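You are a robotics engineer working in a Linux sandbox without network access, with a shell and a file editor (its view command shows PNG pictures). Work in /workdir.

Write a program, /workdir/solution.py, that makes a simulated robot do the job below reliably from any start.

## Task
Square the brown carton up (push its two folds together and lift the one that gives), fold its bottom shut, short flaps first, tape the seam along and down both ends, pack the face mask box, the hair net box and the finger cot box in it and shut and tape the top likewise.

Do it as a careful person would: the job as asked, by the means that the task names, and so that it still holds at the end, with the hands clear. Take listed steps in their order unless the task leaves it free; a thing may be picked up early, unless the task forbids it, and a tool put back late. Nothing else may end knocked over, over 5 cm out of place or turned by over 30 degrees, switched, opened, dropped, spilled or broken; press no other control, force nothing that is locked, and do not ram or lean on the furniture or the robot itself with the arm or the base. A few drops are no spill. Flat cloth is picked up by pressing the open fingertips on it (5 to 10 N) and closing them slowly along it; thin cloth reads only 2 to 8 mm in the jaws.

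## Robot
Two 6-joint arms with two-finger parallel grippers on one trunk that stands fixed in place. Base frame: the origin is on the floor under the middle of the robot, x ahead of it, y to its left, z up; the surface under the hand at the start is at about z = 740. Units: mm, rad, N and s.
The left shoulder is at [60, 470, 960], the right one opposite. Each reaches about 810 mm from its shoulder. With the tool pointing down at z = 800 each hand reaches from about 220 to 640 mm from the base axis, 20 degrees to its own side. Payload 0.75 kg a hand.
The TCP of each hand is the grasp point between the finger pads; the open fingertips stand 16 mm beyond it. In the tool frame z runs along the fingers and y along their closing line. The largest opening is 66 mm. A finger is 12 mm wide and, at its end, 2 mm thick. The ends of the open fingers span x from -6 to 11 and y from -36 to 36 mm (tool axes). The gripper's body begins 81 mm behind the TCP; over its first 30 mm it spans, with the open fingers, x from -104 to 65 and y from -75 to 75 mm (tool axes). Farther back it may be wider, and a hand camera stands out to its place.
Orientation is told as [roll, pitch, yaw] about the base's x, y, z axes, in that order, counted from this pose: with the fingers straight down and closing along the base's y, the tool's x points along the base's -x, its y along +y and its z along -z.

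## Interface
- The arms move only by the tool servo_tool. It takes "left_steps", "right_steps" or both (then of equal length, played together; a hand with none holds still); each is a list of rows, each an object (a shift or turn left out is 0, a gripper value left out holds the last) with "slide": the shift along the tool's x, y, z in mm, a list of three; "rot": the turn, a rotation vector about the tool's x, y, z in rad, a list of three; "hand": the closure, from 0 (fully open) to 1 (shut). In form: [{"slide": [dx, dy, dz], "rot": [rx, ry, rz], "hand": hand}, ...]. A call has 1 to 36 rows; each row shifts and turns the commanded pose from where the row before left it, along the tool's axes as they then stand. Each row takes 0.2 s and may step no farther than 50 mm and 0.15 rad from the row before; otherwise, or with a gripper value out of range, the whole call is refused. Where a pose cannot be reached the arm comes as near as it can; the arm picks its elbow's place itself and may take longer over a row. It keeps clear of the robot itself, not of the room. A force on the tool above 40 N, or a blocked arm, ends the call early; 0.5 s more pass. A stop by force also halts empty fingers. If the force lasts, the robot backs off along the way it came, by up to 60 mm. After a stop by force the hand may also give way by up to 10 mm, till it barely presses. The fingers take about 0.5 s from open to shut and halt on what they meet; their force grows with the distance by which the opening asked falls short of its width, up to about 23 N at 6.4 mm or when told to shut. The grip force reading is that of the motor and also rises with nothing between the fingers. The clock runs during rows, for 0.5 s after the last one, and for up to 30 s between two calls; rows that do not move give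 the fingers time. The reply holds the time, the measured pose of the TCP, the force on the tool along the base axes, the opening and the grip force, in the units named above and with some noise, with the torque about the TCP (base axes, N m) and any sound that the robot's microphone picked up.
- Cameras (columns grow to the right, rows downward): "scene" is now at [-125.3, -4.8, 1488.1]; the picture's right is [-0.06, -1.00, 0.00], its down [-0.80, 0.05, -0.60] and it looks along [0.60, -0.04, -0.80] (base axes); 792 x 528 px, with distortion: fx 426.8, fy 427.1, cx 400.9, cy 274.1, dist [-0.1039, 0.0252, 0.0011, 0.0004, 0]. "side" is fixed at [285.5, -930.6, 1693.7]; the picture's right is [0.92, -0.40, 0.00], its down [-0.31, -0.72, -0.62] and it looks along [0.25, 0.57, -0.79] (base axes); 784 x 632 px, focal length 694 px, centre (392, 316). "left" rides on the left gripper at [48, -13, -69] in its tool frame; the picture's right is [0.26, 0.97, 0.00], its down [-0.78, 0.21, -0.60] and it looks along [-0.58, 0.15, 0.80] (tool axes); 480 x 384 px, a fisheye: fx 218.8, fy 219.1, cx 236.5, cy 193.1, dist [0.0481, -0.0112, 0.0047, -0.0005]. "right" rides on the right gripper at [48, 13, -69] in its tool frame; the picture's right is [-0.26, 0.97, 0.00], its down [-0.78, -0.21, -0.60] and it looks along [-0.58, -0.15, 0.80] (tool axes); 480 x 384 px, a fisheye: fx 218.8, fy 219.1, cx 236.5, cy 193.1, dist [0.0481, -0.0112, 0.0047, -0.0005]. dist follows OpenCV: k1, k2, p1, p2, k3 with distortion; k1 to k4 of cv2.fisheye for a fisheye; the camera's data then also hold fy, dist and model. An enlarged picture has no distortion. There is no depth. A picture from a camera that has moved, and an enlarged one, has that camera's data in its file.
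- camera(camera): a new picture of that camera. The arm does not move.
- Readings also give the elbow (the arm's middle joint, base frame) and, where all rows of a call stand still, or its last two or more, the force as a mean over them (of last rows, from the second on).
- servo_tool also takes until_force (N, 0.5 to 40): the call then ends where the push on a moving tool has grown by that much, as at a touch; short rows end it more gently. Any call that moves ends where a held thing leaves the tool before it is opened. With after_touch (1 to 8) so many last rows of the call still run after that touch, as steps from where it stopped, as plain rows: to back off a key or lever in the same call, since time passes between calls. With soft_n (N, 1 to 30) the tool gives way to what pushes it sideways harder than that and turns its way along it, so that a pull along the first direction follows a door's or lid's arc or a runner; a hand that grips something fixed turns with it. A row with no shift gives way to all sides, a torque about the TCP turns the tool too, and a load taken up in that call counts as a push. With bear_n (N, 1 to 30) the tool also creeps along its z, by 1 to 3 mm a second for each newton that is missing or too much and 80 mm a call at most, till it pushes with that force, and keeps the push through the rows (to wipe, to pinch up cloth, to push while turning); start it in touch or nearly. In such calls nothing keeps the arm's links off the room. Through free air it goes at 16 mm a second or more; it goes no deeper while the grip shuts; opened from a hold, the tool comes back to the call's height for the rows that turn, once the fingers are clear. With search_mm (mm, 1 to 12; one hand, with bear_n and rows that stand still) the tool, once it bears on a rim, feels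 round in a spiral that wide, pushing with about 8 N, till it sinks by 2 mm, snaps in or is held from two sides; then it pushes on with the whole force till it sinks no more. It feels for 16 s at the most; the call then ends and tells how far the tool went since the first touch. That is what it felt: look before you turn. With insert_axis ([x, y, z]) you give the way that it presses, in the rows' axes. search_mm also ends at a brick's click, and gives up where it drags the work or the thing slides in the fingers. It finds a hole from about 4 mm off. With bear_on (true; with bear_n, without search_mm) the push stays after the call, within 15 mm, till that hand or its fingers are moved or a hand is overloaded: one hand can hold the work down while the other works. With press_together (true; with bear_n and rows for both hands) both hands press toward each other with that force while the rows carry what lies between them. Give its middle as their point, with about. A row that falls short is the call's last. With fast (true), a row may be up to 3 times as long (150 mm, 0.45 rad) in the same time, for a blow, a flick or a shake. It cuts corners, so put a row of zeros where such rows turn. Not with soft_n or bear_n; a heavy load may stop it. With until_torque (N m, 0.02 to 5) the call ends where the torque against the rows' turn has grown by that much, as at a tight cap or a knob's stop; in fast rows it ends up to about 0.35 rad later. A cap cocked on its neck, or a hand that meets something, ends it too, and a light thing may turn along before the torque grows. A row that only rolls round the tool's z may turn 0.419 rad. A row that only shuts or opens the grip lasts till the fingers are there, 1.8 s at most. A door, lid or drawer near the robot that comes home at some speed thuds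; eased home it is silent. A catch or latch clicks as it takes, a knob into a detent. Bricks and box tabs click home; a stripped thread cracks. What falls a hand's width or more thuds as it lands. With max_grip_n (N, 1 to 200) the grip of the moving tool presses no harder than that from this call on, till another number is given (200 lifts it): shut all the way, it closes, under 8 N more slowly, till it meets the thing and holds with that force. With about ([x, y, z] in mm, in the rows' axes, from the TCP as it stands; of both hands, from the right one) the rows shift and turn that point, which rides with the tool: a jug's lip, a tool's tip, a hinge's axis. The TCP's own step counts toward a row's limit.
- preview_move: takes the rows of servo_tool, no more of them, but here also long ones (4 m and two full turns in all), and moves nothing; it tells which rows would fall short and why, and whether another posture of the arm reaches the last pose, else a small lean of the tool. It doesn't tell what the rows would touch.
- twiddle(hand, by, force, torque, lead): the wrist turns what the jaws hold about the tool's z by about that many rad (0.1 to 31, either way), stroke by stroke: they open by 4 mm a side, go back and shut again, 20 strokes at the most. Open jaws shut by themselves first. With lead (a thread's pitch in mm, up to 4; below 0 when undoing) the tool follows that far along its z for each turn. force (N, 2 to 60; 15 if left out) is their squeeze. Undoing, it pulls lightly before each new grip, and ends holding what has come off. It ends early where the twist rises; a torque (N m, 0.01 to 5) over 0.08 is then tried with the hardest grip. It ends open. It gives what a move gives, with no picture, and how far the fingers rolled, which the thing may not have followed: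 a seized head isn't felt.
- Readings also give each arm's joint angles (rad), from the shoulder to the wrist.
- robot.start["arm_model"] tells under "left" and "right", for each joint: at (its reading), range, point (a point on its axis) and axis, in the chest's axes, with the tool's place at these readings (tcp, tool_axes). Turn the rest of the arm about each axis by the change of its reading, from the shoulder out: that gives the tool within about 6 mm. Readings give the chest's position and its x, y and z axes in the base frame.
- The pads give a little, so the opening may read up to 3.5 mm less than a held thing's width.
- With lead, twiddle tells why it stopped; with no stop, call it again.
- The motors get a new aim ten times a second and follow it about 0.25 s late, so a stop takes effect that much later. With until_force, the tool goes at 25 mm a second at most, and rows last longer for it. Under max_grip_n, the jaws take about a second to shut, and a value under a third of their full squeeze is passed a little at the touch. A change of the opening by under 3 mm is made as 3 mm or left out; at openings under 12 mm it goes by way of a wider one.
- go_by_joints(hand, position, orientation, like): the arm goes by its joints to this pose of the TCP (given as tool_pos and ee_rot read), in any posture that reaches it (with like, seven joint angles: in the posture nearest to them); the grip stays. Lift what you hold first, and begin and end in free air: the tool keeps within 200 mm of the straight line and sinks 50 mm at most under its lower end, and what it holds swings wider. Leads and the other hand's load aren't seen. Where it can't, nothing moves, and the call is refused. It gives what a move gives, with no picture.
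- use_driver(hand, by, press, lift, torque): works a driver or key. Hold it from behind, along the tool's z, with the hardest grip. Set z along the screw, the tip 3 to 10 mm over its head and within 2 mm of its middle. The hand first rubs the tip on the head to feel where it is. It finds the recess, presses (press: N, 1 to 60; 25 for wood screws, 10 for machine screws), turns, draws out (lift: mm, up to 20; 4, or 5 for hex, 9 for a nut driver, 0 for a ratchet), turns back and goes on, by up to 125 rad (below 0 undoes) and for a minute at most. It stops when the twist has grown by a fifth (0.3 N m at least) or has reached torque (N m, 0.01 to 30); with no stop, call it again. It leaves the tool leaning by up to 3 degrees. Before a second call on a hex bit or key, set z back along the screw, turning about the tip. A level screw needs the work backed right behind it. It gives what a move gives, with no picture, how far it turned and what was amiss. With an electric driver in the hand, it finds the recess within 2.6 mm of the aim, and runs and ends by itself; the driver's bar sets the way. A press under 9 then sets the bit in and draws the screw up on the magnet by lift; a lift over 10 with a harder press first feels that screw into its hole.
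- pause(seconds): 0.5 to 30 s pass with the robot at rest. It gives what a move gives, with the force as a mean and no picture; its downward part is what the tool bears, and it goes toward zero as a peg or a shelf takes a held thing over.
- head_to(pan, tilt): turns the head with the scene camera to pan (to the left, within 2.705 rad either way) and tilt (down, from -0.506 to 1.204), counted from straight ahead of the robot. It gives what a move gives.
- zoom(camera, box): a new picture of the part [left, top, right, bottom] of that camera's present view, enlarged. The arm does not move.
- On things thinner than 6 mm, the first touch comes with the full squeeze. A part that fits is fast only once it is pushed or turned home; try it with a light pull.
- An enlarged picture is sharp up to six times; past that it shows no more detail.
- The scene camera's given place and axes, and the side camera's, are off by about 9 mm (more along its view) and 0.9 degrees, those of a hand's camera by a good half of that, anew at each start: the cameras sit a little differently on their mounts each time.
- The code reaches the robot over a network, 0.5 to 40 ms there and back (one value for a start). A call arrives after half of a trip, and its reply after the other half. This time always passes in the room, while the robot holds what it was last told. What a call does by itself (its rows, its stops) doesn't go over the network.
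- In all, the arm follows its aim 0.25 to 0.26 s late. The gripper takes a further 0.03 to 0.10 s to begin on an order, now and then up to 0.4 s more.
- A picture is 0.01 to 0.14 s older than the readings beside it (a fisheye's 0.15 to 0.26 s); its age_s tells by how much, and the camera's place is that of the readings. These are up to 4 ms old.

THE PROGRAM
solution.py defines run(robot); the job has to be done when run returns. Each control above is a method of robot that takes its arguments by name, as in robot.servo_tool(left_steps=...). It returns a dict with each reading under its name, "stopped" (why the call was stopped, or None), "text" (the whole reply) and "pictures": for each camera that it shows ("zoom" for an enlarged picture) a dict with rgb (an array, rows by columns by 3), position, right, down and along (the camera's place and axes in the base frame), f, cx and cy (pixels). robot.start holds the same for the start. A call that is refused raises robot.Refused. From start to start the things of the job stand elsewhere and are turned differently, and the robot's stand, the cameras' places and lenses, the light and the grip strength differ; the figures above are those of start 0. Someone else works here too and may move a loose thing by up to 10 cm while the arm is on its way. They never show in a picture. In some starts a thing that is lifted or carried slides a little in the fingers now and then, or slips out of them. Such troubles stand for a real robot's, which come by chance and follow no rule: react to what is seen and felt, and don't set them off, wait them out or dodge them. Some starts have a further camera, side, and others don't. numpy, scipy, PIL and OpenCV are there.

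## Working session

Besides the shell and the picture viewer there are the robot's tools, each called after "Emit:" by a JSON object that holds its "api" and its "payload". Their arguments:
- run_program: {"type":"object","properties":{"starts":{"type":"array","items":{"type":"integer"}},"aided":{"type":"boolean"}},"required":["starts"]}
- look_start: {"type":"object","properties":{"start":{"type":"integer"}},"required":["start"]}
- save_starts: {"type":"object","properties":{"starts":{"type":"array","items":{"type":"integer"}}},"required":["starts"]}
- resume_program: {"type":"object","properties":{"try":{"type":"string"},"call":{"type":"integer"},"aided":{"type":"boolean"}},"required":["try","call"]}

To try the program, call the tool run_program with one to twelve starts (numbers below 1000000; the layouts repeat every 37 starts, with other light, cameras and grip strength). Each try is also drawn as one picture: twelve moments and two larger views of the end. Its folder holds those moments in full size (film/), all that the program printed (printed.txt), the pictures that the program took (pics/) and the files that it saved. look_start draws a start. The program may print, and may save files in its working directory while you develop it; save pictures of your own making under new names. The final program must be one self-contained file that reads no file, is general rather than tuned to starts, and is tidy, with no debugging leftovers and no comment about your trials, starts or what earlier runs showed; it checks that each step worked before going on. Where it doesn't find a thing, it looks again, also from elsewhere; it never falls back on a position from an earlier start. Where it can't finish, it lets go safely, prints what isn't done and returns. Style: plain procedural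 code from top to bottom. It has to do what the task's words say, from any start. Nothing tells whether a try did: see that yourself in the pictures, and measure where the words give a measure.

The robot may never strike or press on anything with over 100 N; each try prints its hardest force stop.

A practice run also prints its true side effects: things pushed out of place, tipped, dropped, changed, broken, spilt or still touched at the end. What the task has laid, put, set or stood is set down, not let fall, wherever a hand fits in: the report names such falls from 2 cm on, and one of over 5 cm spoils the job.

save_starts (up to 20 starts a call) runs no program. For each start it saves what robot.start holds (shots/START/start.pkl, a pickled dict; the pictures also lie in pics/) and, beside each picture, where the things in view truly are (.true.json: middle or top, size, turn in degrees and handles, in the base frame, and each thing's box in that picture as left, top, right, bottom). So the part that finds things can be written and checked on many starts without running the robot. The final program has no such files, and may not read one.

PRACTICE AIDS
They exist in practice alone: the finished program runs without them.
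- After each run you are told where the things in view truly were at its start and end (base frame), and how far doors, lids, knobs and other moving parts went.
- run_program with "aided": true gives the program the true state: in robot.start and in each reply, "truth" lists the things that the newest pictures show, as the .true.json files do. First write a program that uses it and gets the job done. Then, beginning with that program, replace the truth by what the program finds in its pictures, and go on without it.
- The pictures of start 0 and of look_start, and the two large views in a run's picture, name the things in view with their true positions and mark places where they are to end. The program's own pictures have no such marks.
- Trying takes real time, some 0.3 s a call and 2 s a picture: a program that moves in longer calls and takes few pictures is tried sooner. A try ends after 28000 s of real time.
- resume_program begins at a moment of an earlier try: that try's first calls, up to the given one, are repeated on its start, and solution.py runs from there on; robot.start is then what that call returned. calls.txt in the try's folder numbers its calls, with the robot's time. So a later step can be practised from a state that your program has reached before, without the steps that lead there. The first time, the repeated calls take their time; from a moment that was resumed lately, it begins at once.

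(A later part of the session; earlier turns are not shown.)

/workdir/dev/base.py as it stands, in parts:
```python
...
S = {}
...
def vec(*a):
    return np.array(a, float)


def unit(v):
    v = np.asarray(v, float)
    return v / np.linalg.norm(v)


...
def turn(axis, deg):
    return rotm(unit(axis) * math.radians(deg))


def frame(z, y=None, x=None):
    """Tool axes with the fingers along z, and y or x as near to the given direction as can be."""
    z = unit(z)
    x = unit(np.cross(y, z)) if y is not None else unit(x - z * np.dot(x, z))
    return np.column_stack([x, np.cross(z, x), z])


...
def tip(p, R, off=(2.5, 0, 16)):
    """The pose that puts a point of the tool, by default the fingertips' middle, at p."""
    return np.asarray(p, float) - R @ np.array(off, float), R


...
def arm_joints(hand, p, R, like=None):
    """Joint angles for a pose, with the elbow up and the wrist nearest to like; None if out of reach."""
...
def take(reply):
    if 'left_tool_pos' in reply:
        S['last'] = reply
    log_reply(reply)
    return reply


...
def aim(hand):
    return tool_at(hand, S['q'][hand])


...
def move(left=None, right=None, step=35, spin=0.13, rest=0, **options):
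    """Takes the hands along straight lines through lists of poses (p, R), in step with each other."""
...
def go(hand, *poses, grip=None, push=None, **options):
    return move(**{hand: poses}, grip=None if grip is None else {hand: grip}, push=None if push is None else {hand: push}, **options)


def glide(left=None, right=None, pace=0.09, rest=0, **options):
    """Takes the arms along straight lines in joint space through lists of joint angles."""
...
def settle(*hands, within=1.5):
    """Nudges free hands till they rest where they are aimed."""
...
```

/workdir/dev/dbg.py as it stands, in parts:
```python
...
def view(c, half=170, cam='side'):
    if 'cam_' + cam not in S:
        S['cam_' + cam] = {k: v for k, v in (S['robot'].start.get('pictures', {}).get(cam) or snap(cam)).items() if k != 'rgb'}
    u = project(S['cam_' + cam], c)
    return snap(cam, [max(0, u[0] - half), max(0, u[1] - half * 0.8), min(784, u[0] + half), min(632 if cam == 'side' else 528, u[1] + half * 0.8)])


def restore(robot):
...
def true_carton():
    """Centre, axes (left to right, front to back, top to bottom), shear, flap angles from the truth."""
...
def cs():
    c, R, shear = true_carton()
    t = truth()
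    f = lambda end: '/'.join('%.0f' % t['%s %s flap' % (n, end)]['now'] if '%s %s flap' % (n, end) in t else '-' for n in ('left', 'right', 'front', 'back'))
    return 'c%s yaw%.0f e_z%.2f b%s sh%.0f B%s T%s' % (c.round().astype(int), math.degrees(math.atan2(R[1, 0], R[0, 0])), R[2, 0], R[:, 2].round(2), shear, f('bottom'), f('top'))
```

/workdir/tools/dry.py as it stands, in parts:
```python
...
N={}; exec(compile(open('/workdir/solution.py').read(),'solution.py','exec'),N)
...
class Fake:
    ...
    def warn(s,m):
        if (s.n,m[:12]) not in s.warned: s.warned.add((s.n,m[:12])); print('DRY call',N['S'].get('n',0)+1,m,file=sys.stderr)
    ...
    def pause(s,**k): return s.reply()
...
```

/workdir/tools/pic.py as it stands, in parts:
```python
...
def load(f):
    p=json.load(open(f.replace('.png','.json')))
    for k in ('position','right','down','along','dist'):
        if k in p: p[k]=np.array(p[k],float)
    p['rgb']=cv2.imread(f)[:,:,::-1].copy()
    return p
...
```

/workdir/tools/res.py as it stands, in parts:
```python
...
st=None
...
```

```bash
cd /workdir; cat dev/e11.py dev/e12.py dev/e13.py dev/e14.py; cat mk.sh tools/res.py tools/dry.py
```

```text
def pad(p, R, d):
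    return tip(p, R, (2.5, -33 * np.sign(R[:, 1] @ d), 16))


def tipz(h, d):
    p, R = pose(h)
    return round((p + R @ vec(2.5, -width(h) / 2 * np.sign(R[:, 1] @ d), 16))[2], 1)


def wall():
    t = truth()
    return ' '.join('%s%s' % (n[:1], [int(v) for v in t[n]['centre']]) for n in ('left wall', 'back wall') if n in t) + ' a=%s' % (t['left wall']['now'] if 'left wall' in t else None)


def test(robot):
    begin(robot); use_cal(11)
    V = ((20, 10), (24, 10), (28, 8), (28, 12.5), (28, 10))
    for k, (phi, zr) in enumerate(V):
        t = truth('left wall')
        a = -unit(vec(*t['axis'][:2], 0)); e = np.cross(a, Z)
        L = vec(*t['pivot'][:2], TABLE) - e * 170
        RL, RR = frame(e * math.tan(math.radians(phi)) - Z, x=-a), frame(-e * 0.18 - Z, x=-a)
        l = lambda s, z: tip(L + e * (s - 2) + Z * z, RL)
        r = lambda s, z: pad(L + e * (410 + s) + Z * z, RR, -e)
        if k == 0:
            jump('left', arm_joints('left', *l(-20, 120))); jump('right', arm_joints('right', *r(20, 120)))
            move([l(-10, 25)], [r(10, 30)], grip={'left': 0, 'right': 66})
        move([l(-8, 5)], [r(8, zr + 4)], step=8)
        move([l(-6, 1)], [r(6, zr)], step=3, rest=1, push={'left': -Z * 2}); settle('right', within=1.0)
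        move([l(0, 1)], [r(0, zr)], step=3, rest=1)
        out = 'V %s %s tips %s %s:' % (phi, zr, tipz('left', e), tipz('right', -e))
        for F, lift in ((12, 0), (12, 12), (18, 12), (24, 12), (30, 12)):
            move([l(0, 1)], [r(0, zr + lift)], step=4, rest=2, push={'left': e * F - Z * 2, 'right': -e * F * 1.12})
            out += ' F%d a=%s' % (force('left')[1], truth('left wall')['now'])
            if truth('left wall')['now'] > 3:
                break
        print(out)
        if k == len(V) - 1:
            break
        move([l(0, 1)], [r(0, zr + 4)], rest=2, push={'left': e * 3, 'right': -e * 3})
        move([l(-8, 4)], [r(8, zr + 2)], rest=1, push={'left': e * 0, 'right': -e * 0})
    if truth('left wall')['now'] < 3:
        return
    def arc(deg, drop):
        c, s = math.cos(math.radians(deg)), math.sin(math.radians(deg))
        return r(170 * (c - 1) + (3.5 * s + drop * 0.18 if drop else 0), 3.5 + 170 * s - drop)
    strut = lambda deg, N: -N * (e * math.cos(math.radians(deg)) + Z * math.sin(math.radians(deg)))
    last = 6
    for deg, drop, N in ((20, 0, 10), (35, 7, 6), (50, 8, 4), (70, 8, 4)):
        move([l(0, 1)], [arc(d, drop) for d in np.linspace(last, deg, 4)[1:]], step=12, push={'left': -(strut(deg, N) @ e) * e - Z * 2, 'right': strut(deg, N)}); st('a%d %s' % (deg, wall()))
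        last = deg
    view(L + e * 150 + Z * 90, 150)
    go('left', l(-15, 10), l(-110, 80), push=np.zeros(3)); st('off ' + wall())
    for deg in (90, 105, 115, 105, 90):
        go('right', *[arc(d, 8) for d in np.linspace(last, deg, 4)[1:]], step=12, push=strut(deg, 4)); st('a%d %s' % (deg, wall()), ['right'])
        last = deg
    go('right', arc(90, -30), step=8, push=np.zeros(3), rest=3); st('free ' + wall())
    take(robot.pause(seconds=5)); st('wait ' + wall())
    view(L + e * 150 + Z * 90, 150)

def pad(p, R, d):
    return tip(p, R, (2.5, -33 * np.sign(R[:, 1] @ d), 16))


cos, sin = lambda d: math.cos(math.radians(d)), lambda d: math.sin(math.radians(d))


def test(robot):
    restore(robot)
    c, C, th = true_carton()
    e = unit(C[:, 0] * vec(1, 1, 0)); a = np.cross(Z, e)
    L = c - e * (120 + 85 * cos(th)); L[2] = TABLE
    lean = lambda d, deg: frame(d * sin(deg) - Z * cos(deg), x=-a)
    at = lambda s, z: L + e * s + Z * z
    arc = lambda deg, s: pad(at(s + 240 + 170 * cos(deg), 4.5 + 170 * sin(deg)), lean(-e, 10), -e)
    strut = lambda deg, N: -N * (e * cos(deg) + Z * sin(deg))
    for deg, s, phi in ((60, 20, 30), (75, 40, 40), (93, 40, 44)):
        move([tip(at(s - 4, 2), lean(e, phi))], [arc(deg, s)], step=8, push={'left': e * (2 * cos(deg) + 1), 'right': strut(deg, 2)}); st('a%d %s' % (deg, cs()))
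    go('right', arc(93, 40), rest=1, push=strut(93, 9)); st('press ' + cs())
    L = L + e * 40
    V = lambda s, z, deg=65: pad(at(s, z), lean(e, deg), e + Z)
    go('left', tip(at(-18, 3), lean(e, 38)), tip(at(-30, 8), lean(e, 32)), tip(at(-30, 50), lean(e, 40)), tip(at(-30, 100), lean(e, 60)), V(-25, 135), push=np.zeros(3), step=20); st('off ' + cs())
    if true_carton()[2] < 80: raise Failed('fell')
    go('left', V(-7, 127), V(-6, 117), grip=66, step=8, rest=1, push=-Z * 3); st('on ' + cs())
    go('right', pad(at(245, 195), lean(-e, 10), -e), push=np.zeros(3), step=10)
    go('right', tip(at(275, 210), lean(-e, 45)), tip(at(275, 117), lean(-e, 90)), grip=60); st('away ' + cs())
    move([V(-3.5, 117)], [tip(at(243.5, 117), lean(-e, 90))], step=8, rest=1); st('near ' + cs())
    move([V(-3.5, 117)], [tip(at(243.5, 117), lean(-e, 90))], rest=2, push={'left': e * 8 - Z, 'right': -e * 8}); st('pinch ' + cs())
    go('left', V(-3.5, 117, 92), push=e * 8); st('flat ' + cs())
    view(at(120, 90), 150)
    P = at(120, 117)
    def hold(P, roll, skew=0):
        M = turn(e, -roll)
        K = turn(M @ a, skew)
        return [pad(P - e * 123.5, M @ lean(e, 92), M @ -Z * -1)], [tip(P + e * 123.5, K @ M @ lean(-e, 90))]
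    move(*hold(P + Z * 50, 0), step=15); st('up ' + cs())
    for roll, z in ((30, 90), (60, 90), (90, 60)):
        move(*hold(P + Z * z, roll)); st('r%d %s' % (roll, cs()))
    view(at(120, 150), 170)
    for skew in (-22, 0):
        move(*hold(P + Z * 60, 90, skew), spin=0.08, rest=2); st('k%d %s' % (skew, cs()))

cos, sin = lambda d: math.cos(math.radians(d)), lambda d: math.sin(math.radians(d))


def shifted(h, d):
    p, R = aim(h)
    return [(p + d, R)]


def test(robot):
    restore(robot)
    e = -Y
    PL, PR = aim('left'), aim('right')
    TR = PR[0] + PR[1] @ vec(2.5, 0, 16)
    TL = PL[0] + PL[1] @ vec(2.5, 0, 16) - X * 33
    for over in (0, 30, 38):
        if over:
            c, C, sh = true_carton()
            move([(PL[0] - Z * 36, PL[1])], [(PR[0] - Z * 36, PR[1])], step=6, rest=1)
            move([(PL[0] - Z * 36, PL[1])], [(PR[0] - Z * 36, PR[1])], rest=2, push={'left': e * 9, 'right': -e * 9}); st('held ' + cs())
            move([PL], [PR], step=12)
            def bent(d):
                k = turn(Z, -(d - 15 * d / over)) @ e
                return tip(TL + k * (240 + 7 * cos(d)), turn(Z, 15 * d / over) @ PR[1]), k
            for d in (over / 2, over):
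                move([PL], [bent(d)[0]], step=12, push={'left': bent(d)[1] * 9, 'right': -bent(d)[1] * 9}, rest=1)
            st('bent ' + cs())
            for d in (over / 2, 0):
                move([PL], [bent(d)[0]], step=12, push={'left': bent(d)[1] * 9, 'right': -bent(d)[1] * 9}, rest=1)
        dz = 881 - true_carton()[0][2]
        move(shifted('left', Z * dz), shifted('right', Z * dz), step=10, rest=1); st('low ' + cs())
        move(shifted('left', -e * 3), shifted('right', e * 3), rest=2, push={'left': e * 0, 'right': e * 0})
        move(shifted('left', -e * 22), shifted('right', e * 22), step=8, rest=2); print('free ' + cs())
        take(robot.pause(seconds=5)); print('wait ' + cs())
        view(true_carton()[0], 170)

def pad(p, R, d):
    return tip(p, R, (2.5, -33 * np.sign(R[:, 1] @ d), 16))


cos, sin = lambda d: math.cos(math.radians(d)), lambda d: math.sin(math.radians(d))


def test(robot):
    restore(robot)
    p, R = aim('left')
    go('left', (p + vec(0, 150, 60), R))
    for over in (125, 135, 145):
        c, C, th = true_carton()
        e = unit(C[:, 0] * vec(1, 1, 0)); a = np.cross(Z, e)
        L = c - e * (120 + 85 * cos(th)); L[2] = TABLE
        lean = lambda d, deg: frame(d * sin(deg) - Z * cos(deg), x=-a)
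        at = lambda s, z: L + e * s + Z * z
        arc = lambda deg, s=0, z=0: pad(at(s + 240 + 170 * cos(deg), z + 4.5 + 170 * sin(deg)), lean(-e, 10), -e)
        if over > 125:
            if th < 75: break
            go('right', arc(th, 2, 20)); go('right', arc(th, 2, 5), step=6); settle('right')
            go('right', arc(th, 1, 0), step=3, push=-Z * 8, rest=1); st('in ' + cs(), ['right'])
        go('right', *[arc(d) for d in np.linspace(th, 105, 3)[1:]], step=10, push=-Z * 6 - e)
        go('right', *[arc(d) for d in np.linspace(105, over, 6)[1:]], step=10, push=-Z * 3, rest=2); st('bent ' + cs(), ['right'])
        go('right', *[arc(d, 0, (over - d) * 0.5) for d in np.linspace(over, 100, 6)[1:]], arc(90, 10, 40), step=12, push=Z * 0, rest=2); print('free ' + cs())
        take(robot.pause(seconds=10)); print('wait ' + cs())
#!/bin/bash
cd /workdir; cat dev/base.py dev/dbg.py "$@" > solution.py; python3 -m py_compile solution.py
import sys,pickle,base64,subprocess,glob
run,call=sys.argv[1],int(sys.argv[2])
run=glob.glob('/workdir/runs/'+run+'*')[0]
L=pickle.load(open(run+'/log.pkl','rb'))
st=None
for i,l in enumerate(L):
    s=pickle.loads(l[2]) if len(l)>2 else {'aim':l[1],'n':i+1}
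    if 'left_tool_pos' in l[0]: last=l[0]
    if s['n']==call: st=s; break
subprocess.run(['/workdir/mk.sh']+sys.argv[3:])
open('/workdir/solution.py','a').write('\nSTATE = %r\nLAST = %r\n'%(base64.b64encode(pickle.dumps(st)),base64.b64encode(pickle.dumps(last))))
print(run.split('/')[-1],call)
subprocess.run(['python3','/workdir/tools/dry.py',sys.argv[1],sys.argv[2]])
"""Kinematic dry run of solution.py: dry.py START | dry.py RUN CALL"""
import sys,pickle,glob,io,contextlib,os,traceback,numpy as np
from scipy.spatial.transform import Rotation
N={}; exec(compile(open('/workdir/solution.py').read(),'solution.py','exec'),N)
os.chdir('/tmp')
class Fake:
    Refused=ValueError
    def __init__(s):
        s.truth=[]
        if len(sys.argv)>2:
            run=glob.glob('/workdir/runs/'+sys.argv[1]+'*')[0]; n=int(run.split('start')[-1])%37
            for l in pickle.load(open(run+'/log.pkl','rb')):
                if 'left_tool_pos' in l[0]: s.start=l[0]
                if l[0].get('truth'): s.truth=l[0]['truth']
                if pickle.loads(l[2])['n']==int(sys.argv[2]): break
            s.pics=pickle.load(open(f'/workdir/shots/{n}/start.pkl','rb'))['pictures']; s.sent=dict(pickle.loads(l[2])['sent'])
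        else:
            s.start=pickle.load(open(f'/workdir/shots/{int(sys.argv[1])%37}/start.pkl','rb')); s.pics=s.start['pictures']; s.sent=None
            import json
            T={}
            for f in glob.glob(f'/workdir/shots/{int(sys.argv[1])%37}/pics/*.true.json'):
                for t in json.load(open(f))['things']: T[t['name']]=t
            s.truth=s.start['truth']=list(T.values())
        s.r={k:v for k,v in s.start.items() if k!='pictures'}; s.n=0; s.t=0; s.warned=set()
        if s.sent is None: s.sent={h:(np.array(s.r[h+'_tool_pos']),Rotation.from_euler('xyz',s.r[h+'_ee_rot']).as_matrix()@N['DOWN']) for h in N['HANDS']}
    def reply(s,**k): s.n+=1; return dict(s.r,stopped=None,truth=s.truth,**k)
    def warn(s,m):
        if (s.n,m[:12]) not in s.warned: s.warned.add((s.n,m[:12])); print('DRY call',N['S'].get('n',0)+1,m,file=sys.stderr)
    def servo_tool(s,**k):
        for h in N['HANDS']:
            rows=k.get(h+'_steps',[])
            for row in rows:
                p,R=s.sent[h]; p=p+R@np.array(row.get('slide',[0,0,0])); R=R@N['rotm'](row.get('rot',[0,0,0])); s.sent[h]=(p,R)
                q0=np.delete(s.r[h+'_joint angles'],2); q=N['arm_joints'](h,p,R,q0)
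                if q is None: s.warn(h+' reach'); continue
                if (q<N['LIMITS'][:,0]).any() or (q>N['LIMITS'][:,1]).any(): s.warn(h+' limit %s'%q.round(2))
                if np.abs(q-q0).max()>.45: s.warn(h+' jump %s %s'%(q0.round(2),q.round(2)))
                s.r[h+'_joint angles']=list(np.insert(q,2,0)); s.r[h+'_tool_pos']=list(p); s.r[h+'_ee_rot']=list(Rotation.from_matrix(R@N['DOWN']).as_euler('xyz'))
                if 'hand' in row: s.r[h+'_grip_width']=66*(1-row['hand'])
        s.t+=.5+.2*max(len(k.get(h+'_steps',[])) for h in N['HANDS'])
        return s.reply()
    def go_by_joints(s,hand,position,orientation,like):
        s.sent[hand]=(np.array(position),Rotation.from_euler('xyz',orientation).as_matrix()@N['DOWN']); s.r[hand+'_joint angles']=like
        return s.servo_tool(**{hand+'_steps':[{}]})
    def camera(s,camera): return s.reply(pictures={camera:s.pics[camera]})
    def zoom(s,camera,box): return s.reply(pictures={'zoom':s.pics[camera]})
    def pause(s,**k): return s.reply()
    def head_to(s,**k): return s.reply()
f=Fake()
try:
    out=io.StringIO()
    with contextlib.redirect_stdout(out): N['run'](f)
    [print(l) for l in out.getvalue().splitlines() if l.startswith('FAILED')]
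    print('dry ok',f.n,'calls %.0f s'%f.t)
except Exception: print(''.join(traceback.format_exc().splitlines(True)[-9:])[-900:])
```

Emit:
{"api": "resume_program", "payload": {"try": "034_start11", "call": 50, "aided": true}}

```text
start 11: the program ran to its end; ended at 82 s after 5 calls; force stops 0; side effects: none; picture: runs/036_start11/film.png
truly, at the start (base frame, mm): brown carton middle [353.0, -135.0, 742.0], turned -90.0 degrees; face mask box middle [528.0, 151.0, 765.0], turned -90.0 degrees; brown carton inside top [308.0, -135.0, 828.0], turned -90.0 degrees; hair net box middle [440.0, 151.0, 763.0], turned -90.0 degrees; finger cot box middle [354.0, 151.0, 761.0], turned -90.0 degrees; order tray middle [440.0, 151.0, 745.0], turned -90.0 degrees; brown carton back wall middle [353.0, -305.0, 752.0], turned to 178.0 degrees (shut 90.0, open 0.0); brown carton left wall middle [353.0, -100.0, 749.0], turned to 2.0 degrees (shut 90.0, open 0.0); brown carton back top flap middle [447.0, -305.0, 752.0], turned to 0.0 degrees (shut 90.0, open 0.0); brown carton back bottom flap middle [259.0, -305.0, 752.0], turned to 0.0 degrees (shut 90.0, open 0.0); brown carton right wall middle [353.0, -340.0, 745.0], turned to 2.0 degrees (shut 90.0, open 0.0); brown carton front top flap middle [447.0, -135.0, 742.0], turned to 0.0 degrees (shut 90.0, open 0.0); brown carton front bottom flap middle [259.0, -135.0, 742.0], turned to 0.0 degrees (shut 90.0, open 0.0); brown carton left top flap middle [443.0, -100.0, 749.0], turned to 0.0 degrees (shut 90.0, open 0.0); brown carton left bottom flap middle [263.0, -100.0, 749.0], turned to 0.0 degrees (shut 90.0, open 0.0); brown carton right top flap middle [443.0, -340.0, 745.0], turned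 to -0.0 degrees (shut 90.0, open 0.0)
truly, at the end (base frame, mm): brown carton middle [361.0, -166.0, 742.0], turned -89.0 degrees; face mask box middle [528.0, 151.0, 765.0], turned -90.0 degrees; hair net box middle [440.0, 151.0, 763.0], turned -90.0 degrees; finger cot box middle [354.0, 151.0, 761.0], turned -90.0 degrees; brown carton back wall middle [362.0, -252.0, 892.0], turned to 120.5 degrees (shut 90.0, open 0.0); brown carton back top flap middle [456.0, -251.0, 892.0], turned to 0.1 degrees (shut 90.0, open 0.0); brown carton back bottom flap middle [268.0, -253.0, 892.0], turned to 0.1 degrees (shut 90.0, open 0.0); brown carton right wall middle [363.0, -330.0, 816.0], turned to 59.5 degrees (shut 90.0, open 0.0); brown carton right top flap middle [453.0, -329.0, 816.0], turned to -0.0 degrees (shut 90.0, open 0.0); brown carton right bottom flap middle [273.0, -331.0, 816.0], turned to -0.0 degrees (shut 90.0, open 0.0); order tray middle [440.0, 151.0, 745.0], turned -90.0 degrees; brown carton left wall middle [360.0, -87.0, 818.0], turned to 59.5 degrees (shut 90.0, open 0.0); brown carton left top flap middle [450.0, -86.0, 818.0], turned to 0.0 degrees (shut 90.0, open 0.0); brown carton left bottom flap middle [270.0, -88.0, 818.0], turned to 0.0 degrees (shut 90.0, open 0.0); brown carton front bottom flap middle [267.0, -167.0, 742.0], turned to 0.0 degrees (shut 90.0, open 0.0); red tape gun middle [373.0, -550.0, 769.0], turned 0.0 degrees
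truly, parts that move: brown carton back wall turns from 90 (shut) to 0 (open) degrees: 178 at the start, 54.6 to 178 on the way, 120.5 at the end; brown carton left wall turns from 90 (shut) to 0 (open) degrees: 2 at the start, 2 to 125.4 on the way, 59.5 at the end; brown carton back top flap turns from 90 (shut) to 0 (open) degrees: 0 at the start, 0 to 0.1 on the way, 0.1 at the end; brown carton back bottom flap turns from 90 (shut) to 0 (open) degrees: 0 at the start, 0 to 0.1 on the way, 0.1 at the end; brown carton right wall turns from 90 (shut) to 0 (open) degrees: 2 at the start, 2 to 125.4 on the way, 59.5 at the end; brown carton front top flap turns from 90 (shut) to 0 (open) degrees: 0 at the start, 0 to 0 on the way, 0 at the end; brown carton front bottom flap turns from 90 (shut) to 0 (open) degrees: 0 at the start, 0 to 0 on the way, 0 at the end; brown carton left top flap turns from 90 (shut) to 0 (open) degrees: 0 at the start, 0 to 0 on the way, 0 at the end
53 bent c[360 -124 813] yaw-89 e_z0.00 b[-1. -0.01 -0. ] sh125 B0/-0/0/0 T0/-0/-/0 | r p[361 -165 905] e[-2 1 -1] r0.5 F[-4 -2 2] w66
free c[ 362 -209  817] yaw-89 e_z-0.00 b[-1.   -0.01 -0.  ] sh60 B0/-0/0/0 T0/-0/-/0
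wait c[ 362 -209  817] yaw-89 e_z-0.00 b[-1.   -0.01 -0.  ] sh60 B0/-0/0/0 T0/-0/-/0
```

```bash
cd /workdir
sed -i 's/for over in (125, 135, 145):/for over in (148, 158):/; s/if over > 125:/if over > 148:/; s/np.linspace(105, over, 6)/np.linspace(105, over, 8)/' dev/e14.py; python3 tools/res.py 034 50 dev/e14.py
```

```text
dry ok 13 calls 28 s
034_start11 50
```

Emit:
{"api": "resume_program", "payload": {"try": "034_start11", "call": 50, "aided": true}}

```text
start 11: the program ran to its end; ended at 96 s after 14 calls; force stops 1, the hardest at 50 N; side effects: carton right is still touched; carton back is still touched; picture: runs/037_start11/film.png
truly, at the start (base frame, mm): brown carton middle [353.0, -135.0, 742.0], turned -90.0 degrees; face mask box middle [528.0, 151.0, 765.0], turned -90.0 degrees; brown carton inside top [308.0, -135.0, 828.0], turned -90.0 degrees; hair net box middle [440.0, 151.0, 763.0], turned -90.0 degrees; finger cot box middle [354.0, 151.0, 761.0], turned -90.0 degrees; order tray middle [440.0, 151.0, 745.0], turned -90.0 degrees; brown carton back wall middle [353.0, -305.0, 752.0], turned to 178.0 degrees (shut 90.0, open 0.0); brown carton left wall middle [353.0, -100.0, 749.0], turned to 2.0 degrees (shut 90.0, open 0.0); brown carton back top flap middle [447.0, -305.0, 752.0], turned to 0.0 degrees (shut 90.0, open 0.0); brown carton back bottom flap middle [259.0, -305.0, 752.0], turned to 0.0 degrees (shut 90.0, open 0.0); brown carton right wall middle [353.0, -340.0, 745.0], turned to 2.0 degrees (shut 90.0, open 0.0); brown carton front top flap middle [447.0, -135.0, 742.0], turned to 0.0 degrees (shut 90.0, open 0.0); brown carton front bottom flap middle [259.0, -135.0, 742.0], turned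 to 0.0 degrees (shut 90.0, open 0.0); brown carton left top flap middle [443.0, -100.0, 749.0], turned to 0.0 degrees (shut 90.0, open 0.0); brown carton left bottom flap middle [263.0, -100.0, 749.0], turned to 0.0 degrees (shut 90.0, open 0.0); brown carton right top flap middle [443.0, -340.0, 745.0], turned to -0.0 degrees (shut 90.0, open 0.0)
truly, at the end (base frame, mm): brown carton middle [361.0, -279.0, 742.0], turned -88.0 degrees; face mask box middle [528.0, 151.0, 765.0], turned -90.0 degrees; brown carton inside top [316.0, -280.0, 829.0], turned -88.0 degrees; hair net box middle [440.0, 151.0, 763.0], turned -90.0 degrees; finger cot box middle [354.0, 151.0, 761.0], turned -90.0 degrees; brown carton back wall middle [357.0, -159.0, 866.0], turned to 45.0 degrees (shut 90.0, open 0.0); brown carton right wall middle [363.0, -340.0, 805.0], turned to 135.0 degrees (shut 90.0, open 0.0); brown carton back top flap middle [451.0, -155.0, 866.0], turned to 0.1 degrees (shut 90.0, open 0.0); brown carton back bottom flap middle [263.0, -162.0, 865.0], turned to 0.1 degrees (shut 90.0, open 0.0); brown carton right top flap middle [453.0, -337.0, 805.0], turned to -0.0 degrees (shut 90.0, open 0.0); brown carton right bottom flap middle [273.0, -343.0, 805.0], turned to -0.0 degrees (shut 90.0, open 0.0); brown carton front top flap middle [455.0, -276.0, 743.0], turned to 1.3 degrees (shut 90.0, open 0.0); brown carton left wall middle [355.0, -97.0, 802.0], turned to 135.0 degrees (shut 90.0, open 0.0); brown carton front bottom flap middle [267.0, -282.0, 742.0], turned to 0.1 degrees (shut 90.0, open 0.0); brown carton left top flap middle [445.0, -95.0, 803.0], turned to 0.5 degrees (shut 90.0, open 0.0); brown carton left bottom flap middle [265.0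, -100.0, 802.0], turned to 0.0 degrees (shut 90.0, open 0.0)
truly, parts that move: brown carton back wall turns from 90 (shut) to 0 (open) degrees: 178 at the start, 45 to 178 on the way, 45 at the end; brown carton left wall turns from 90 (shut) to 0 (open) degrees: 2 at the start, 2 to 135 on the way, 135 at the end; brown carton back top flap turns from 90 (shut) to 0 (open) degrees: 0 at the start, 0 to 0.1 on the way, 0.1 at the end; brown carton back bottom flap turns from 90 (shut) to 0 (open) degrees: 0 at the start, 0 to 0.1 on the way, 0.1 at the end; brown carton right wall turns from 90 (shut) to 0 (open) degrees: 2 at the start, 2 to 135 on the way, 135 at the end; brown carton front top flap turns from 90 (shut) to 0 (open) degrees: 0 at the start, 0 to 1.8 on the way, 1.3 at the end; brown carton front bottom flap turns from 90 (shut) to 0 (open) degrees: 0 at the start, 0 to 0.1 on the way, 0.1 at the end; brown carton left top flap turns from 90 (shut) to 0 (open) degrees: 0 at the start, 0 to 0.5 on the way, 0.5 at the end
53 bent c[371 -93 803] yaw-89 e_z0.00 b[-1. -0.01 -0. ] sh135 B0/-0/0/0 T0/-0/0/0 | r p[376 -123 889] e[13 -4 32] r3.4 F[-8 -16 34] w66
free c[ 354 -239  849] yaw-88 e_z0.31 b[-1.   -0.03  0.03] sh110 B-/-0/0/0 T0/-0/1/0
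wait c[ 354 -255  849] yaw-88 e_z0.39 b[-1.   -0.03  0.03] sh115 B0/-0/0/0 T0/-0/1/0
62 in c[348 -283 819] yaw-87 e_z0.12 b[-1. -0.05 0.03] sh128 B0/-0/0/0 T0/-0/2/0 | r p[357 -312 915] e[-2 -1 -5] r0.8 F[0 0 1] w66
STOP 64 stopped in row 18 (right hand): the force on the tool passed its limit at 50 N (the readings are from after the stop); the commanded pose is now the measured one
FAILED stopped
```

View /workdir/runs/037_start11/film.png

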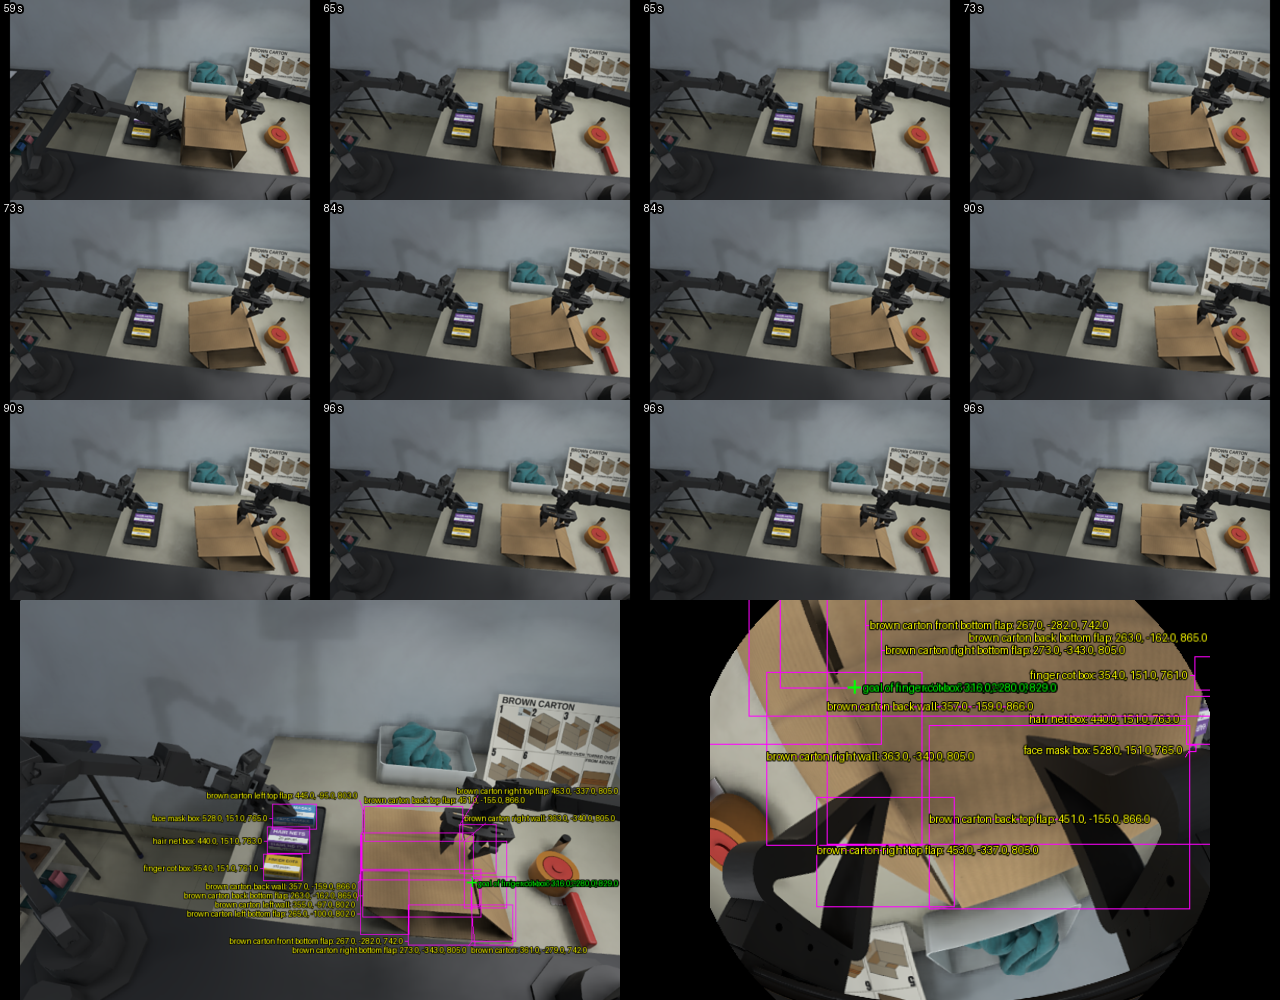

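```bash
cd /workdir; cat runs/037_start11/calls.txt | tail -16; python3 - <<'E'
import pickle,numpy as np
L=pickle.load(open('runs/037_start11/log.pkl','rb'))
for l in L:
    r=l[0]; t={x['name'].replace('brown carton ',''):x for x in r.get('truth',[])}
    print(r.get('t'),r.get('right_tool_pos'),r.get('right_wrist_force'),t.get('left wall',{}).get('now'),t.get('left wall',{}).get('centre'))
E
```

```text
49 58.8 s servo_tool
50 61.7 s servo_tool
51 63.2 s servo_tool
52 64.8 s servo_tool
53 68.5 s servo_tool
54 73.3 s servo_tool
55 83.8 s pause
56 84.8 s servo_tool
57 86.0 s servo_tool
58 86.9 s servo_tool
59 87.8 s servo_tool
60 88.8 s servo_tool
61 89.7 s servo_tool
62 90.9 s servo_tool
63 92.2 s servo_tool
64 96.2 s servo_tool
63.2 [362.9, -260.5, 934.3] [-0.8, -2.5, 8.8] 91.1 [359.0, -49.0, 829.0]
64.8 [362.4, -218.7, 928.9] [-3.6, -1.8, 6.3] 105.4 [359.0, -29.0, 825.0]
68.5 [376.4, -123.6, 887.2] [-8.1, -16.4, 34.1] 135.0 [369.0, 29.0, 802.0]
73.3 [364.4, -272.1, 974.1] [5.0, 3.6, -0.6] 110.0 [350.0, -124.0, 811.0]
83.8 [363.5, -273.3, 974.2] [2.6, 2.0, -0.5] 114.9 [349.0, -144.0, 800.0]
84.8 [359.6, -310.4, 940.0] [4.3, 2.8, 0.0] 120.7 [344.0, -161.0, 806.0]
86.0 [359.6, -310.9, 926.4] [-0.3, 0.4, 3.1] 124.8 [344.0, -161.0, 804.0]
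86.9 [359.3, -311.8, 923.4] [0.0, -0.1, 1.4] 125.6 [343.0, -162.0, 804.0]
87.8 [358.9, -312.3, 923.0] [-0.1, -0.5, -0.2] 125.7 [344.0, -163.0, 804.0]
88.8 [358.5, -312.8, 922.9] [-1.0, 0.5, -0.7] 125.9 [343.0, -163.0, 804.0]
89.7 [358.1, -312.7, 923.0] [0.3, 0.5, -0.9] 126.0 [343.0, -164.0, 804.0]
90.9 [357.5, -312.3, 914.5] [0.0, -0.5, 1.3] 128.4 [342.0, -163.0, 804.0]
92.2 [357.2, -334.7, 925.0] [4.6, 2.4, -0.9] 123.9 [340.0, -181.0, 808.0]
96.2 [364.8, -249.4, 886.3] [-0.9, -1.4, 2.1] 135.0 [355.0, -97.0, 802.0]
```

```bash
cd /workdir
cat > dev/e15.py <<'E'

cos, sin = lambda d: math.cos(math.radians(d)), lambda d: math.sin(math.radians(d))


def test(robot):
    restore(robot)
    c, C, th = true_carton()
    e = unit(C[:, 0] * vec(1, 1, 0)); b = np.cross(e, Z)
    H = c - e * 121.75 + b * 47
    def on(phi, off=4, r=68, z=0):
        g = np.interp(phi, (0, 45, 90, 115), (0, 10, 35, 52))
        d, n = b * cos(phi) + e * sin(phi), -e * cos(phi) + b * sin(phi)
        return tip(H + d * r + n * off + Z * z, frame((e * cos(g) - b * sin(g)) * cos(12) - Z * sin(12), x=-Z))
    p, R = aim('left')
    go('left', (p - e * 30 + Z * 20, R), on(0, 50, z=50), on(0, 20)); st('ready ' + cs())
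    for top in (60, 90, 112):
        go('left', *[on(f) for f in np.linspace(0, top, 7)], step=15, rest=2); st('f%d %s' % (top, cs()), ['left'])
        view(H, 150)
        go('left', *[on(f, 8) for f in np.linspace(top, 0, 7)[1:]], on(0, 20), step=20, rest=2); print('free', cs())
    take(robot.pause(seconds=10)); print('wait', cs())
    p, R = aim('right')
    go('right', (p + Z * 30, R), step=8, push=Z * 0, rest=3); print('let go', cs())
    view(H, 150)
E
python3 tools/res.py 034 50 dev/e15.py
```

```text
dry ok 14 calls 24 s
034_start11 50DRY call 52 left limit [ 1.18  0.74  1.87  2.9   0.82 -3.08]
DRY call 52 left jump [ 1.18  0.74  1.87  2.9   0.82 -3.08] [1.21 0.76 1.83 3.07 0.79 3.12]
DRY call 55 left limit [ 1.18  0.73  1.89  2.9   0.83 -3.08]
DRY call 55 left jump [1.21 0.76 1.83 3.07 0.79 3.12] [ 1.18  0.73  1.89  2.9   0.83 -3.08]
DRY call 56 left limit [ 1.19  0.75  1.86  2.94  0.81 -3.1 ]
DRY call 56 left jump [ 1.19  0.75  1.86  2.94  0.81 -3.1 ] [1.21 0.76 1.83 3.07 0.79 3.12]
DRY call 56 left jump [1.21 0.76 1.83 3.07 0.79 3.12] [ 1.24  0.77  1.8  -3.09  0.85  3.06]
DRY call 58 left limit [ 1.24  0.75  1.83 -3.08  0.86  3.06]
DRY call 58 left jump [ 1.24  0.75  1.83 -3.08  0.86  3.06] [1.22 0.74 1.86 3.07 0.88 3.12]
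DRY call 58 left jump [1.22 0.74 1.86 3.07 0.88 3.12] [ 1.19  0.73  1.89  2.94  0.9  -3.1 ]
DRY call 59 left limit [ 1.18  0.74  1.88  2.88  0.91 -3.07]
DRY call 59 left jump [ 1.2   0.75  1.85  3.    0.88 -3.13] [ 1.23  0.76  1.81  0.02 -0.86 -0.07]
```

```bash
cd /workdir; python3 - <<'E'
s=open('dev/e15.py').read()
s=s.replace("go('left', (p - e * 30 + Z * 20, R), on(0, 50, z=50), on(0, 20))","go('left', (p - e * 30 + Z * 20, R)); print(S['q']['left'].round(2)); glide([arm_joints('left', *on(0, 60, z=60), vec(1, .7, 1.8, 0, -.8, 0))]); go('left', on(0, 20))")
open('dev/e15.py','w').write(s)
E
python3 tools/res.py 034 50 dev/e15.py; python3 - <<'E'
import pickle
for l in pickle.load(open('/workdir/runs/034_start11/log.pkl','rb')):
    s=pickle.loads(l[2])
    if s['n']==50: print(s['q'])
E
```

```text
dry ok 16 calls 27 s
034_start11 50
{'left': array([ 0.81858139,  0.53997003,  1.71922739,  1.7270196 ,  0.67149571,
       -0.57033376]), 'right': array([0.53359545, 0.05849427, 1.93652466, 0.1725092 , 1.06455365,
       0.44896372])}
```

```bash
cd /workdir; python3 - <<'E'
s=open('tools/dry.py').read()
s=s.replace("                if 'hand' in row: s.r[h+'_grip_width']=66*(1-row['hand'])\n","""                if 'hand' in row: s.r[h+'_grip_width']=66*(1-row['hand'])
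                s.clash(h,q)
""")
s=s.replace("    def servo_tool(s,**k):","""    def clash(s,h,q):
        S=N['S']; q=q+S['bias'][h]+N['sag'](h,q); p,R=N['tool_at'](h,q); w=s.r[h+'_grip_width']/2
        parts={'finger':[(x,y*(w+t),z) for x,t,z in ((-3,2,16),(8,2,16),(-15,25,-35),(20,25,-35),(-26,10,-55),(30,10,-55)) for y in(-1,1)],
          'rail':[(x,y,z) for x in(-20,20) for y in(-75,0,75) for z in(-81,-106)],'bracket':[(x,y,z) for x in(-70,-112) for y in(-21,21) for z in(-100,-140)],
          'cam':[(65,y,z) for y in(-28,28) for z in(-75,-97)],'wrist':[(x,y,-200) for x in(-35,35) for y in(-35,35)]}
        for n,P in parts.items():
            P=p+np.array(P,float)@R.T
            if P[:,2].min()<(725 if n=='finger' else 742): s.warn('%s %s table %.0f'%(h[0],n,P[:,2].min()))
            for t in s.truth:
                if t['name'].endswith(' box') and t['centre'][2]<770:
                    d=P-np.array(t['centre']); a=np.radians(t.get('yaw',t.get('turn',0))); u=d[:,0]*np.cos(a)+d[:,1]*np.sin(a); v=-d[:,0]*np.sin(a)+d[:,1]*np.cos(a)
                    if ((abs(u)<58)&(abs(v)<26)&(d[:,2]<21)).any(): s.warn('%s %s box'%(h[0],n))
    def servo_tool(s,**k):""")
open('tools/dry.py','w').write(s)
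import json,glob
t=json.load(open(glob.glob('shots/11/pics/*scene*.true.json')[0]))['things']
print([x for x in t if 'mask' in x['name']])
s=open('dev/e15.py').read()
s=s.replace("go('left', (p - e * 30 + Z * 20, R)); print(S['q']['left'].round(2)); glide([arm_joints('left', *on(0, 60, z=60), vec(1, .7, 1.8, 0, -.8, 0))]); go('left', on(0, 20))","go('left', (p - e * 60 + Z * 100, R)); glide([arm_joints('left', *on(0, 80, z=140), vec(1, .7, 1.8, 0, -.8, 0))]); go('left', on(0, 50), on(0, 20))")
open('dev/e15.py','w').write(s)
E
python3 tools/res.py 034 50 dev/e15.py
```

```text
[{'name': 'face mask box', 'centre': [528.0, 151.0, 765.0], 'size': [115.0, 52.0, 42.0], 'yaw': -90.0, 'tilt': 0, 'foot_top_z': [744.0, 786.0], 'box': [333, 267, 391, 302]}]
dry ok 16 calls 28 s
034_start11 50
```

Emit:
{"api": "resume_program", "payload": {"try": "034_start11", "call": 50, "aided": true}}

```text
start 11: the program ran to its end; ended at 101 s after 16 calls; force stops 0; side effects: none; picture: runs/038_start11/film.png
truly, at the start (base frame, mm): brown carton middle [353.0, -135.0, 742.0], turned -90.0 degrees; face mask box middle [528.0, 151.0, 765.0], turned -90.0 degrees; brown carton inside top [308.0, -135.0, 828.0], turned -90.0 degrees; hair net box middle [440.0, 151.0, 763.0], turned -90.0 degrees; finger cot box middle [354.0, 151.0, 761.0], turned -90.0 degrees; order tray middle [440.0, 151.0, 745.0], turned -90.0 degrees; brown carton back wall middle [353.0, -305.0, 752.0], turned to 178.0 degrees (shut 90.0, open 0.0); brown carton left wall middle [353.0, -100.0, 749.0], turned to 2.0 degrees (shut 90.0, open 0.0); brown carton back top flap middle [447.0, -305.0, 752.0], turned to 0.0 degrees (shut 90.0, open 0.0); brown carton back bottom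 flap middle [259.0, -305.0, 752.0], turned to 0.0 degrees (shut 90.0, open 0.0); brown carton right wall middle [353.0, -340.0, 745.0], turned to 2.0 degrees (shut 90.0, open 0.0); brown carton front top flap middle [447.0, -135.0, 742.0], turned to 0.0 degrees (shut 90.0, open 0.0); brown carton front bottom flap middle [259.0, -135.0, 742.0], turned to 0.0 degrees (shut 90.0, open 0.0); brown carton left top flap middle [443.0, -100.0, 749.0], turned to 0.0 degrees (shut 90.0, open 0.0); brown carton left bottom flap middle [263.0, -100.0, 749.0], turned to 0.0 degrees (shut 90.0, open 0.0); brown carton right top flap middle [443.0, -340.0, 745.0], turned to -0.0 degrees (shut 90.0, open 0.0)
truly, at the end (base frame, mm): brown carton middle [383.0, -155.0, 743.0], turned -100.0 degrees; face mask box middle [528.0, 151.0, 765.0], turned -90.0 degrees; brown carton inside top [340.0, -147.0, 830.0], turned -100.0 degrees; hair net box middle [440.0, 151.0, 763.0], turned -90.0 degrees; finger cot box middle [354.0, 151.0, 761.0], turned -90.0 degrees; brown carton left bottom flap middle [321.0, -57.0, 828.0], turned to 42.0 degrees (shut 90.0, open 0.0); brown carton back wall middle [383.0, -169.0, 916.0], turned to 95.0 degrees (shut 90.0, open 0.0); brown carton back bottom flap middle [290.0, -153.0, 917.0], turned to 0.1 degrees (shut 90.0, open 0.0); brown carton right wall middle [363.0, -282.0, 829.0], turned to 85.0 degrees (shut 90.0, open 0.0); brown carton back top flap middle [475.0, -185.0, 915.0], turned to 0.1 degrees (shut 90.0, open 0.0); brown carton right bottom flap middle [274.0, -267.0, 830.0], turned to -0.0 degrees (shut 90.0, open 0.0); brown carton front bottom flap middle [291.0, -139.0, 742.0], turned to -1.5 degrees (shut 90.0, open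 0.0); brown carton left wall middle [404.0, -42.0, 829.0], turned to 85.0 degrees (shut 90.0, open 0.0); brown carton right top flap middle [451.0, -297.0, 828.0], turned to -0.0 degrees (shut 90.0, open 0.0); brown carton left top flap middle [492.0, -57.0, 828.0], turned to 0.0 degrees (shut 90.0, open 0.0); brown carton front top flap middle [476.0, -170.0, 742.0], turned to 0.4 degrees (shut 90.0, open 0.0)
truly, parts that move: brown carton back wall turns from 90 (shut) to 0 (open) degrees: 178 at the start, 88.5 to 178 on the way, 95 at the end; brown carton left wall turns from 90 (shut) to 0 (open) degrees: 2 at the start, 2 to 91.5 on the way, 85 at the end; brown carton back top flap turns from 90 (shut) to 0 (open) degrees: 0 at the start, 0 to 0.1 on the way, 0.1 at the end; brown carton back bottom flap turns from 90 (shut) to 0 (open) degrees: 0 at the start, 0 to 0.1 on the way, 0.1 at the end; brown carton right wall turns from 90 (shut) to 0 (open) degrees: 2 at the start, 2 to 91.5 on the way, 85 at the end; brown carton front top flap turns from 90 (shut) to 0 (open) degrees: 0 at the start, 0 to 0.4 on the way, 0.4 at the end; brown carton front bottom flap turns from 90 (shut) to 0 (open) degrees: 0 at the start, -1.5 to 0 on the way, -1.5 at the end; brown carton left top flap turns from 90 (shut) to 0 (open) degrees: 0 at the start, 0 to 0 on the way, 0 at the end
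53 ready c[360 -171 829] yaw-89 e_z-0.00 b[-1. -0.01 -0. ] sh91 B0/-0/0/0 T0/-0/0/0 | l p[243 -14 836] e[0 2 1] r0.5 F[-2 2 3] w0 | r p[362 -260 935] e[0 -3 -1] r0.6 F[-2 -3 9] w66
54 f60 c[360 -172 829] yaw-89 e_z0.00 b[-1. -0.01 -0. ] sh91 B56/-0/0/0 T0/-0/0/0 | l p[267 -92 835] e[-3 1 1] r0.6 F[-3 7 4] w0
free c[ 360 -172  829] yaw-89 e_z-0.00 b[-1.   -0.01 -0.  ] sh91 B26/-0/0/0 T0/-0/0/0
58 f90 c[364 -172 829] yaw-91 e_z-0.00 b[-1. 0.02 -0. ] sh90 B79/-0/0/0 T0/-0/0/0 | l p[292 -108 835] e[-8 -2 0] r0.9 F[-3 7 4] w0
free c[ 365 -171  829] yaw-91 e_z-0.00 b[-1.    0.02 -0.  ] sh91 B39/-0/0/0 T0/-0/0/0
61 f112 c[383 -174 829] yaw-99 e_z0.00 b[-0.99 0.16 0. ] sh92 B81/-0/0/0 T0/-0/0/0 | l p[317 -107 838] e[-6 -3 4] r0.7 F[-3 7 3] w0
free c[ 383 -174  829] yaw-99 e_z-0.00 b[-0.99  0.16  0.  ] sh92 B42/-0/0/0 T0/-0/0/0
wait c[ 383 -174  829] yaw-99 e_z0.00 b[-0.99  0.16  0.  ] sh92 B42/-0/0/0 T0/-0/0/0
let go c[ 383 -162  829] yaw-100 e_z-0.00 b[-0.99  0.17  0.01] sh85 B42/-0/-2/0 T0/-0/0/0
```

```bash
cd /workdir
cat > dev/e16.py <<'E'

cos, sin = lambda d: math.cos(math.radians(d)), lambda d: math.sin(math.radians(d))


def easy(h, pose):
    return min((arm_joints(h, *pose, vec(0, 0, 0, 0, k * 9, 0)) for k in (1, -1)), key=lambda q: abs(q[3]) + abs(q[5]))


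def test(robot):
    restore(robot)
    c, C, th = true_carton()
    e = unit(C[:, 0] * vec(1, 1, 0)); b = np.cross(e, Z)
    P = c + Z * 30 + e * 30 * cos(th)
    def hold(P, roll, gap=0, e=e):
        M = turn(e, -roll); b = np.cross(e, Z)
        return [tip(P - e * (124 + gap), M @ frame(e, x=-b))], [tip(P + e * (124 + gap), M @ frame(-e, x=-b))]
    l, r = hold(P + Z * 130, 0, 70)
    pl, Rl = aim('left'); pr, Rr = aim('right')
    move([(pl - e * 60 + Z * 120, Rl)], [(pr + e * 80 + Z * 50, Rr)])
    print(easy('left', l[0]).round(2), easy('right', r[0]).round(2))
    glide([easy('left', l[0])], [easy('right', r[0])], grip={'left': 60, 'right': 60})
    move(*hold(P, 0, 25)); settle('left', 'right')
    move(*hold(P, 0, 0), step=8, rest=1); st('near ' + cs())
    move(*hold(P, 0, 0), rest=2, push={'left': e * 8, 'right': -e * 8}); st('pinch ' + cs())
    move(*hold(P + Z * 50, 0), step=15); st('up ' + cs())
    for roll, z in ((30, 90), (60, 90), (90, 60)):
        move(*hold(P + Z * z, roll)); print('r%d %s' % (roll, cs()))
    Q = vec(400, -160, P[2] + 60)
    move(*hold(Q, 90, 0, -Y), push={'left': -Y * 8, 'right': Y * 8})
    Q[2] += 881 - true_carton()[0][2]
    move(*hold(Q, 90, 0, -Y), step=10, rest=1); st('low ' + cs())
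    move(*hold(Q, 90, 3, -Y), rest=2, push={'left': e * 0, 'right': e * 0})
    move(*hold(Q, 90, 60, -Y), step=8, rest=2); print('free ' + cs())
    take(robot.pause(seconds=3)); print('wait ' + cs())
    view(true_carton()[0], 170)
E
python3 tools/res.py 038 65 dev/e16.py; tail -3 runs/038_start11/calls.txt
```

```text
dry ok 16 calls 24 s
038_start11 65
64 98.8 s pause
65 100.8 s servo_tool
66 100.8 s zoomDRY call 68 l rail box
DRY call 69 l rail box
DRY call 70 l rail box
```

```bash
cd /workdir; sed -i 's/P = c + Z \* 30 + e \* 30 \* cos(th)/P = c + Z * 38 + e * 38 * cos(th)/' dev/e16.py; python3 tools/res.py 038 65 dev/e16.py
```

```text
dry ok 16 calls 24 s
038_start11 65DRY call 69 l rail box
```

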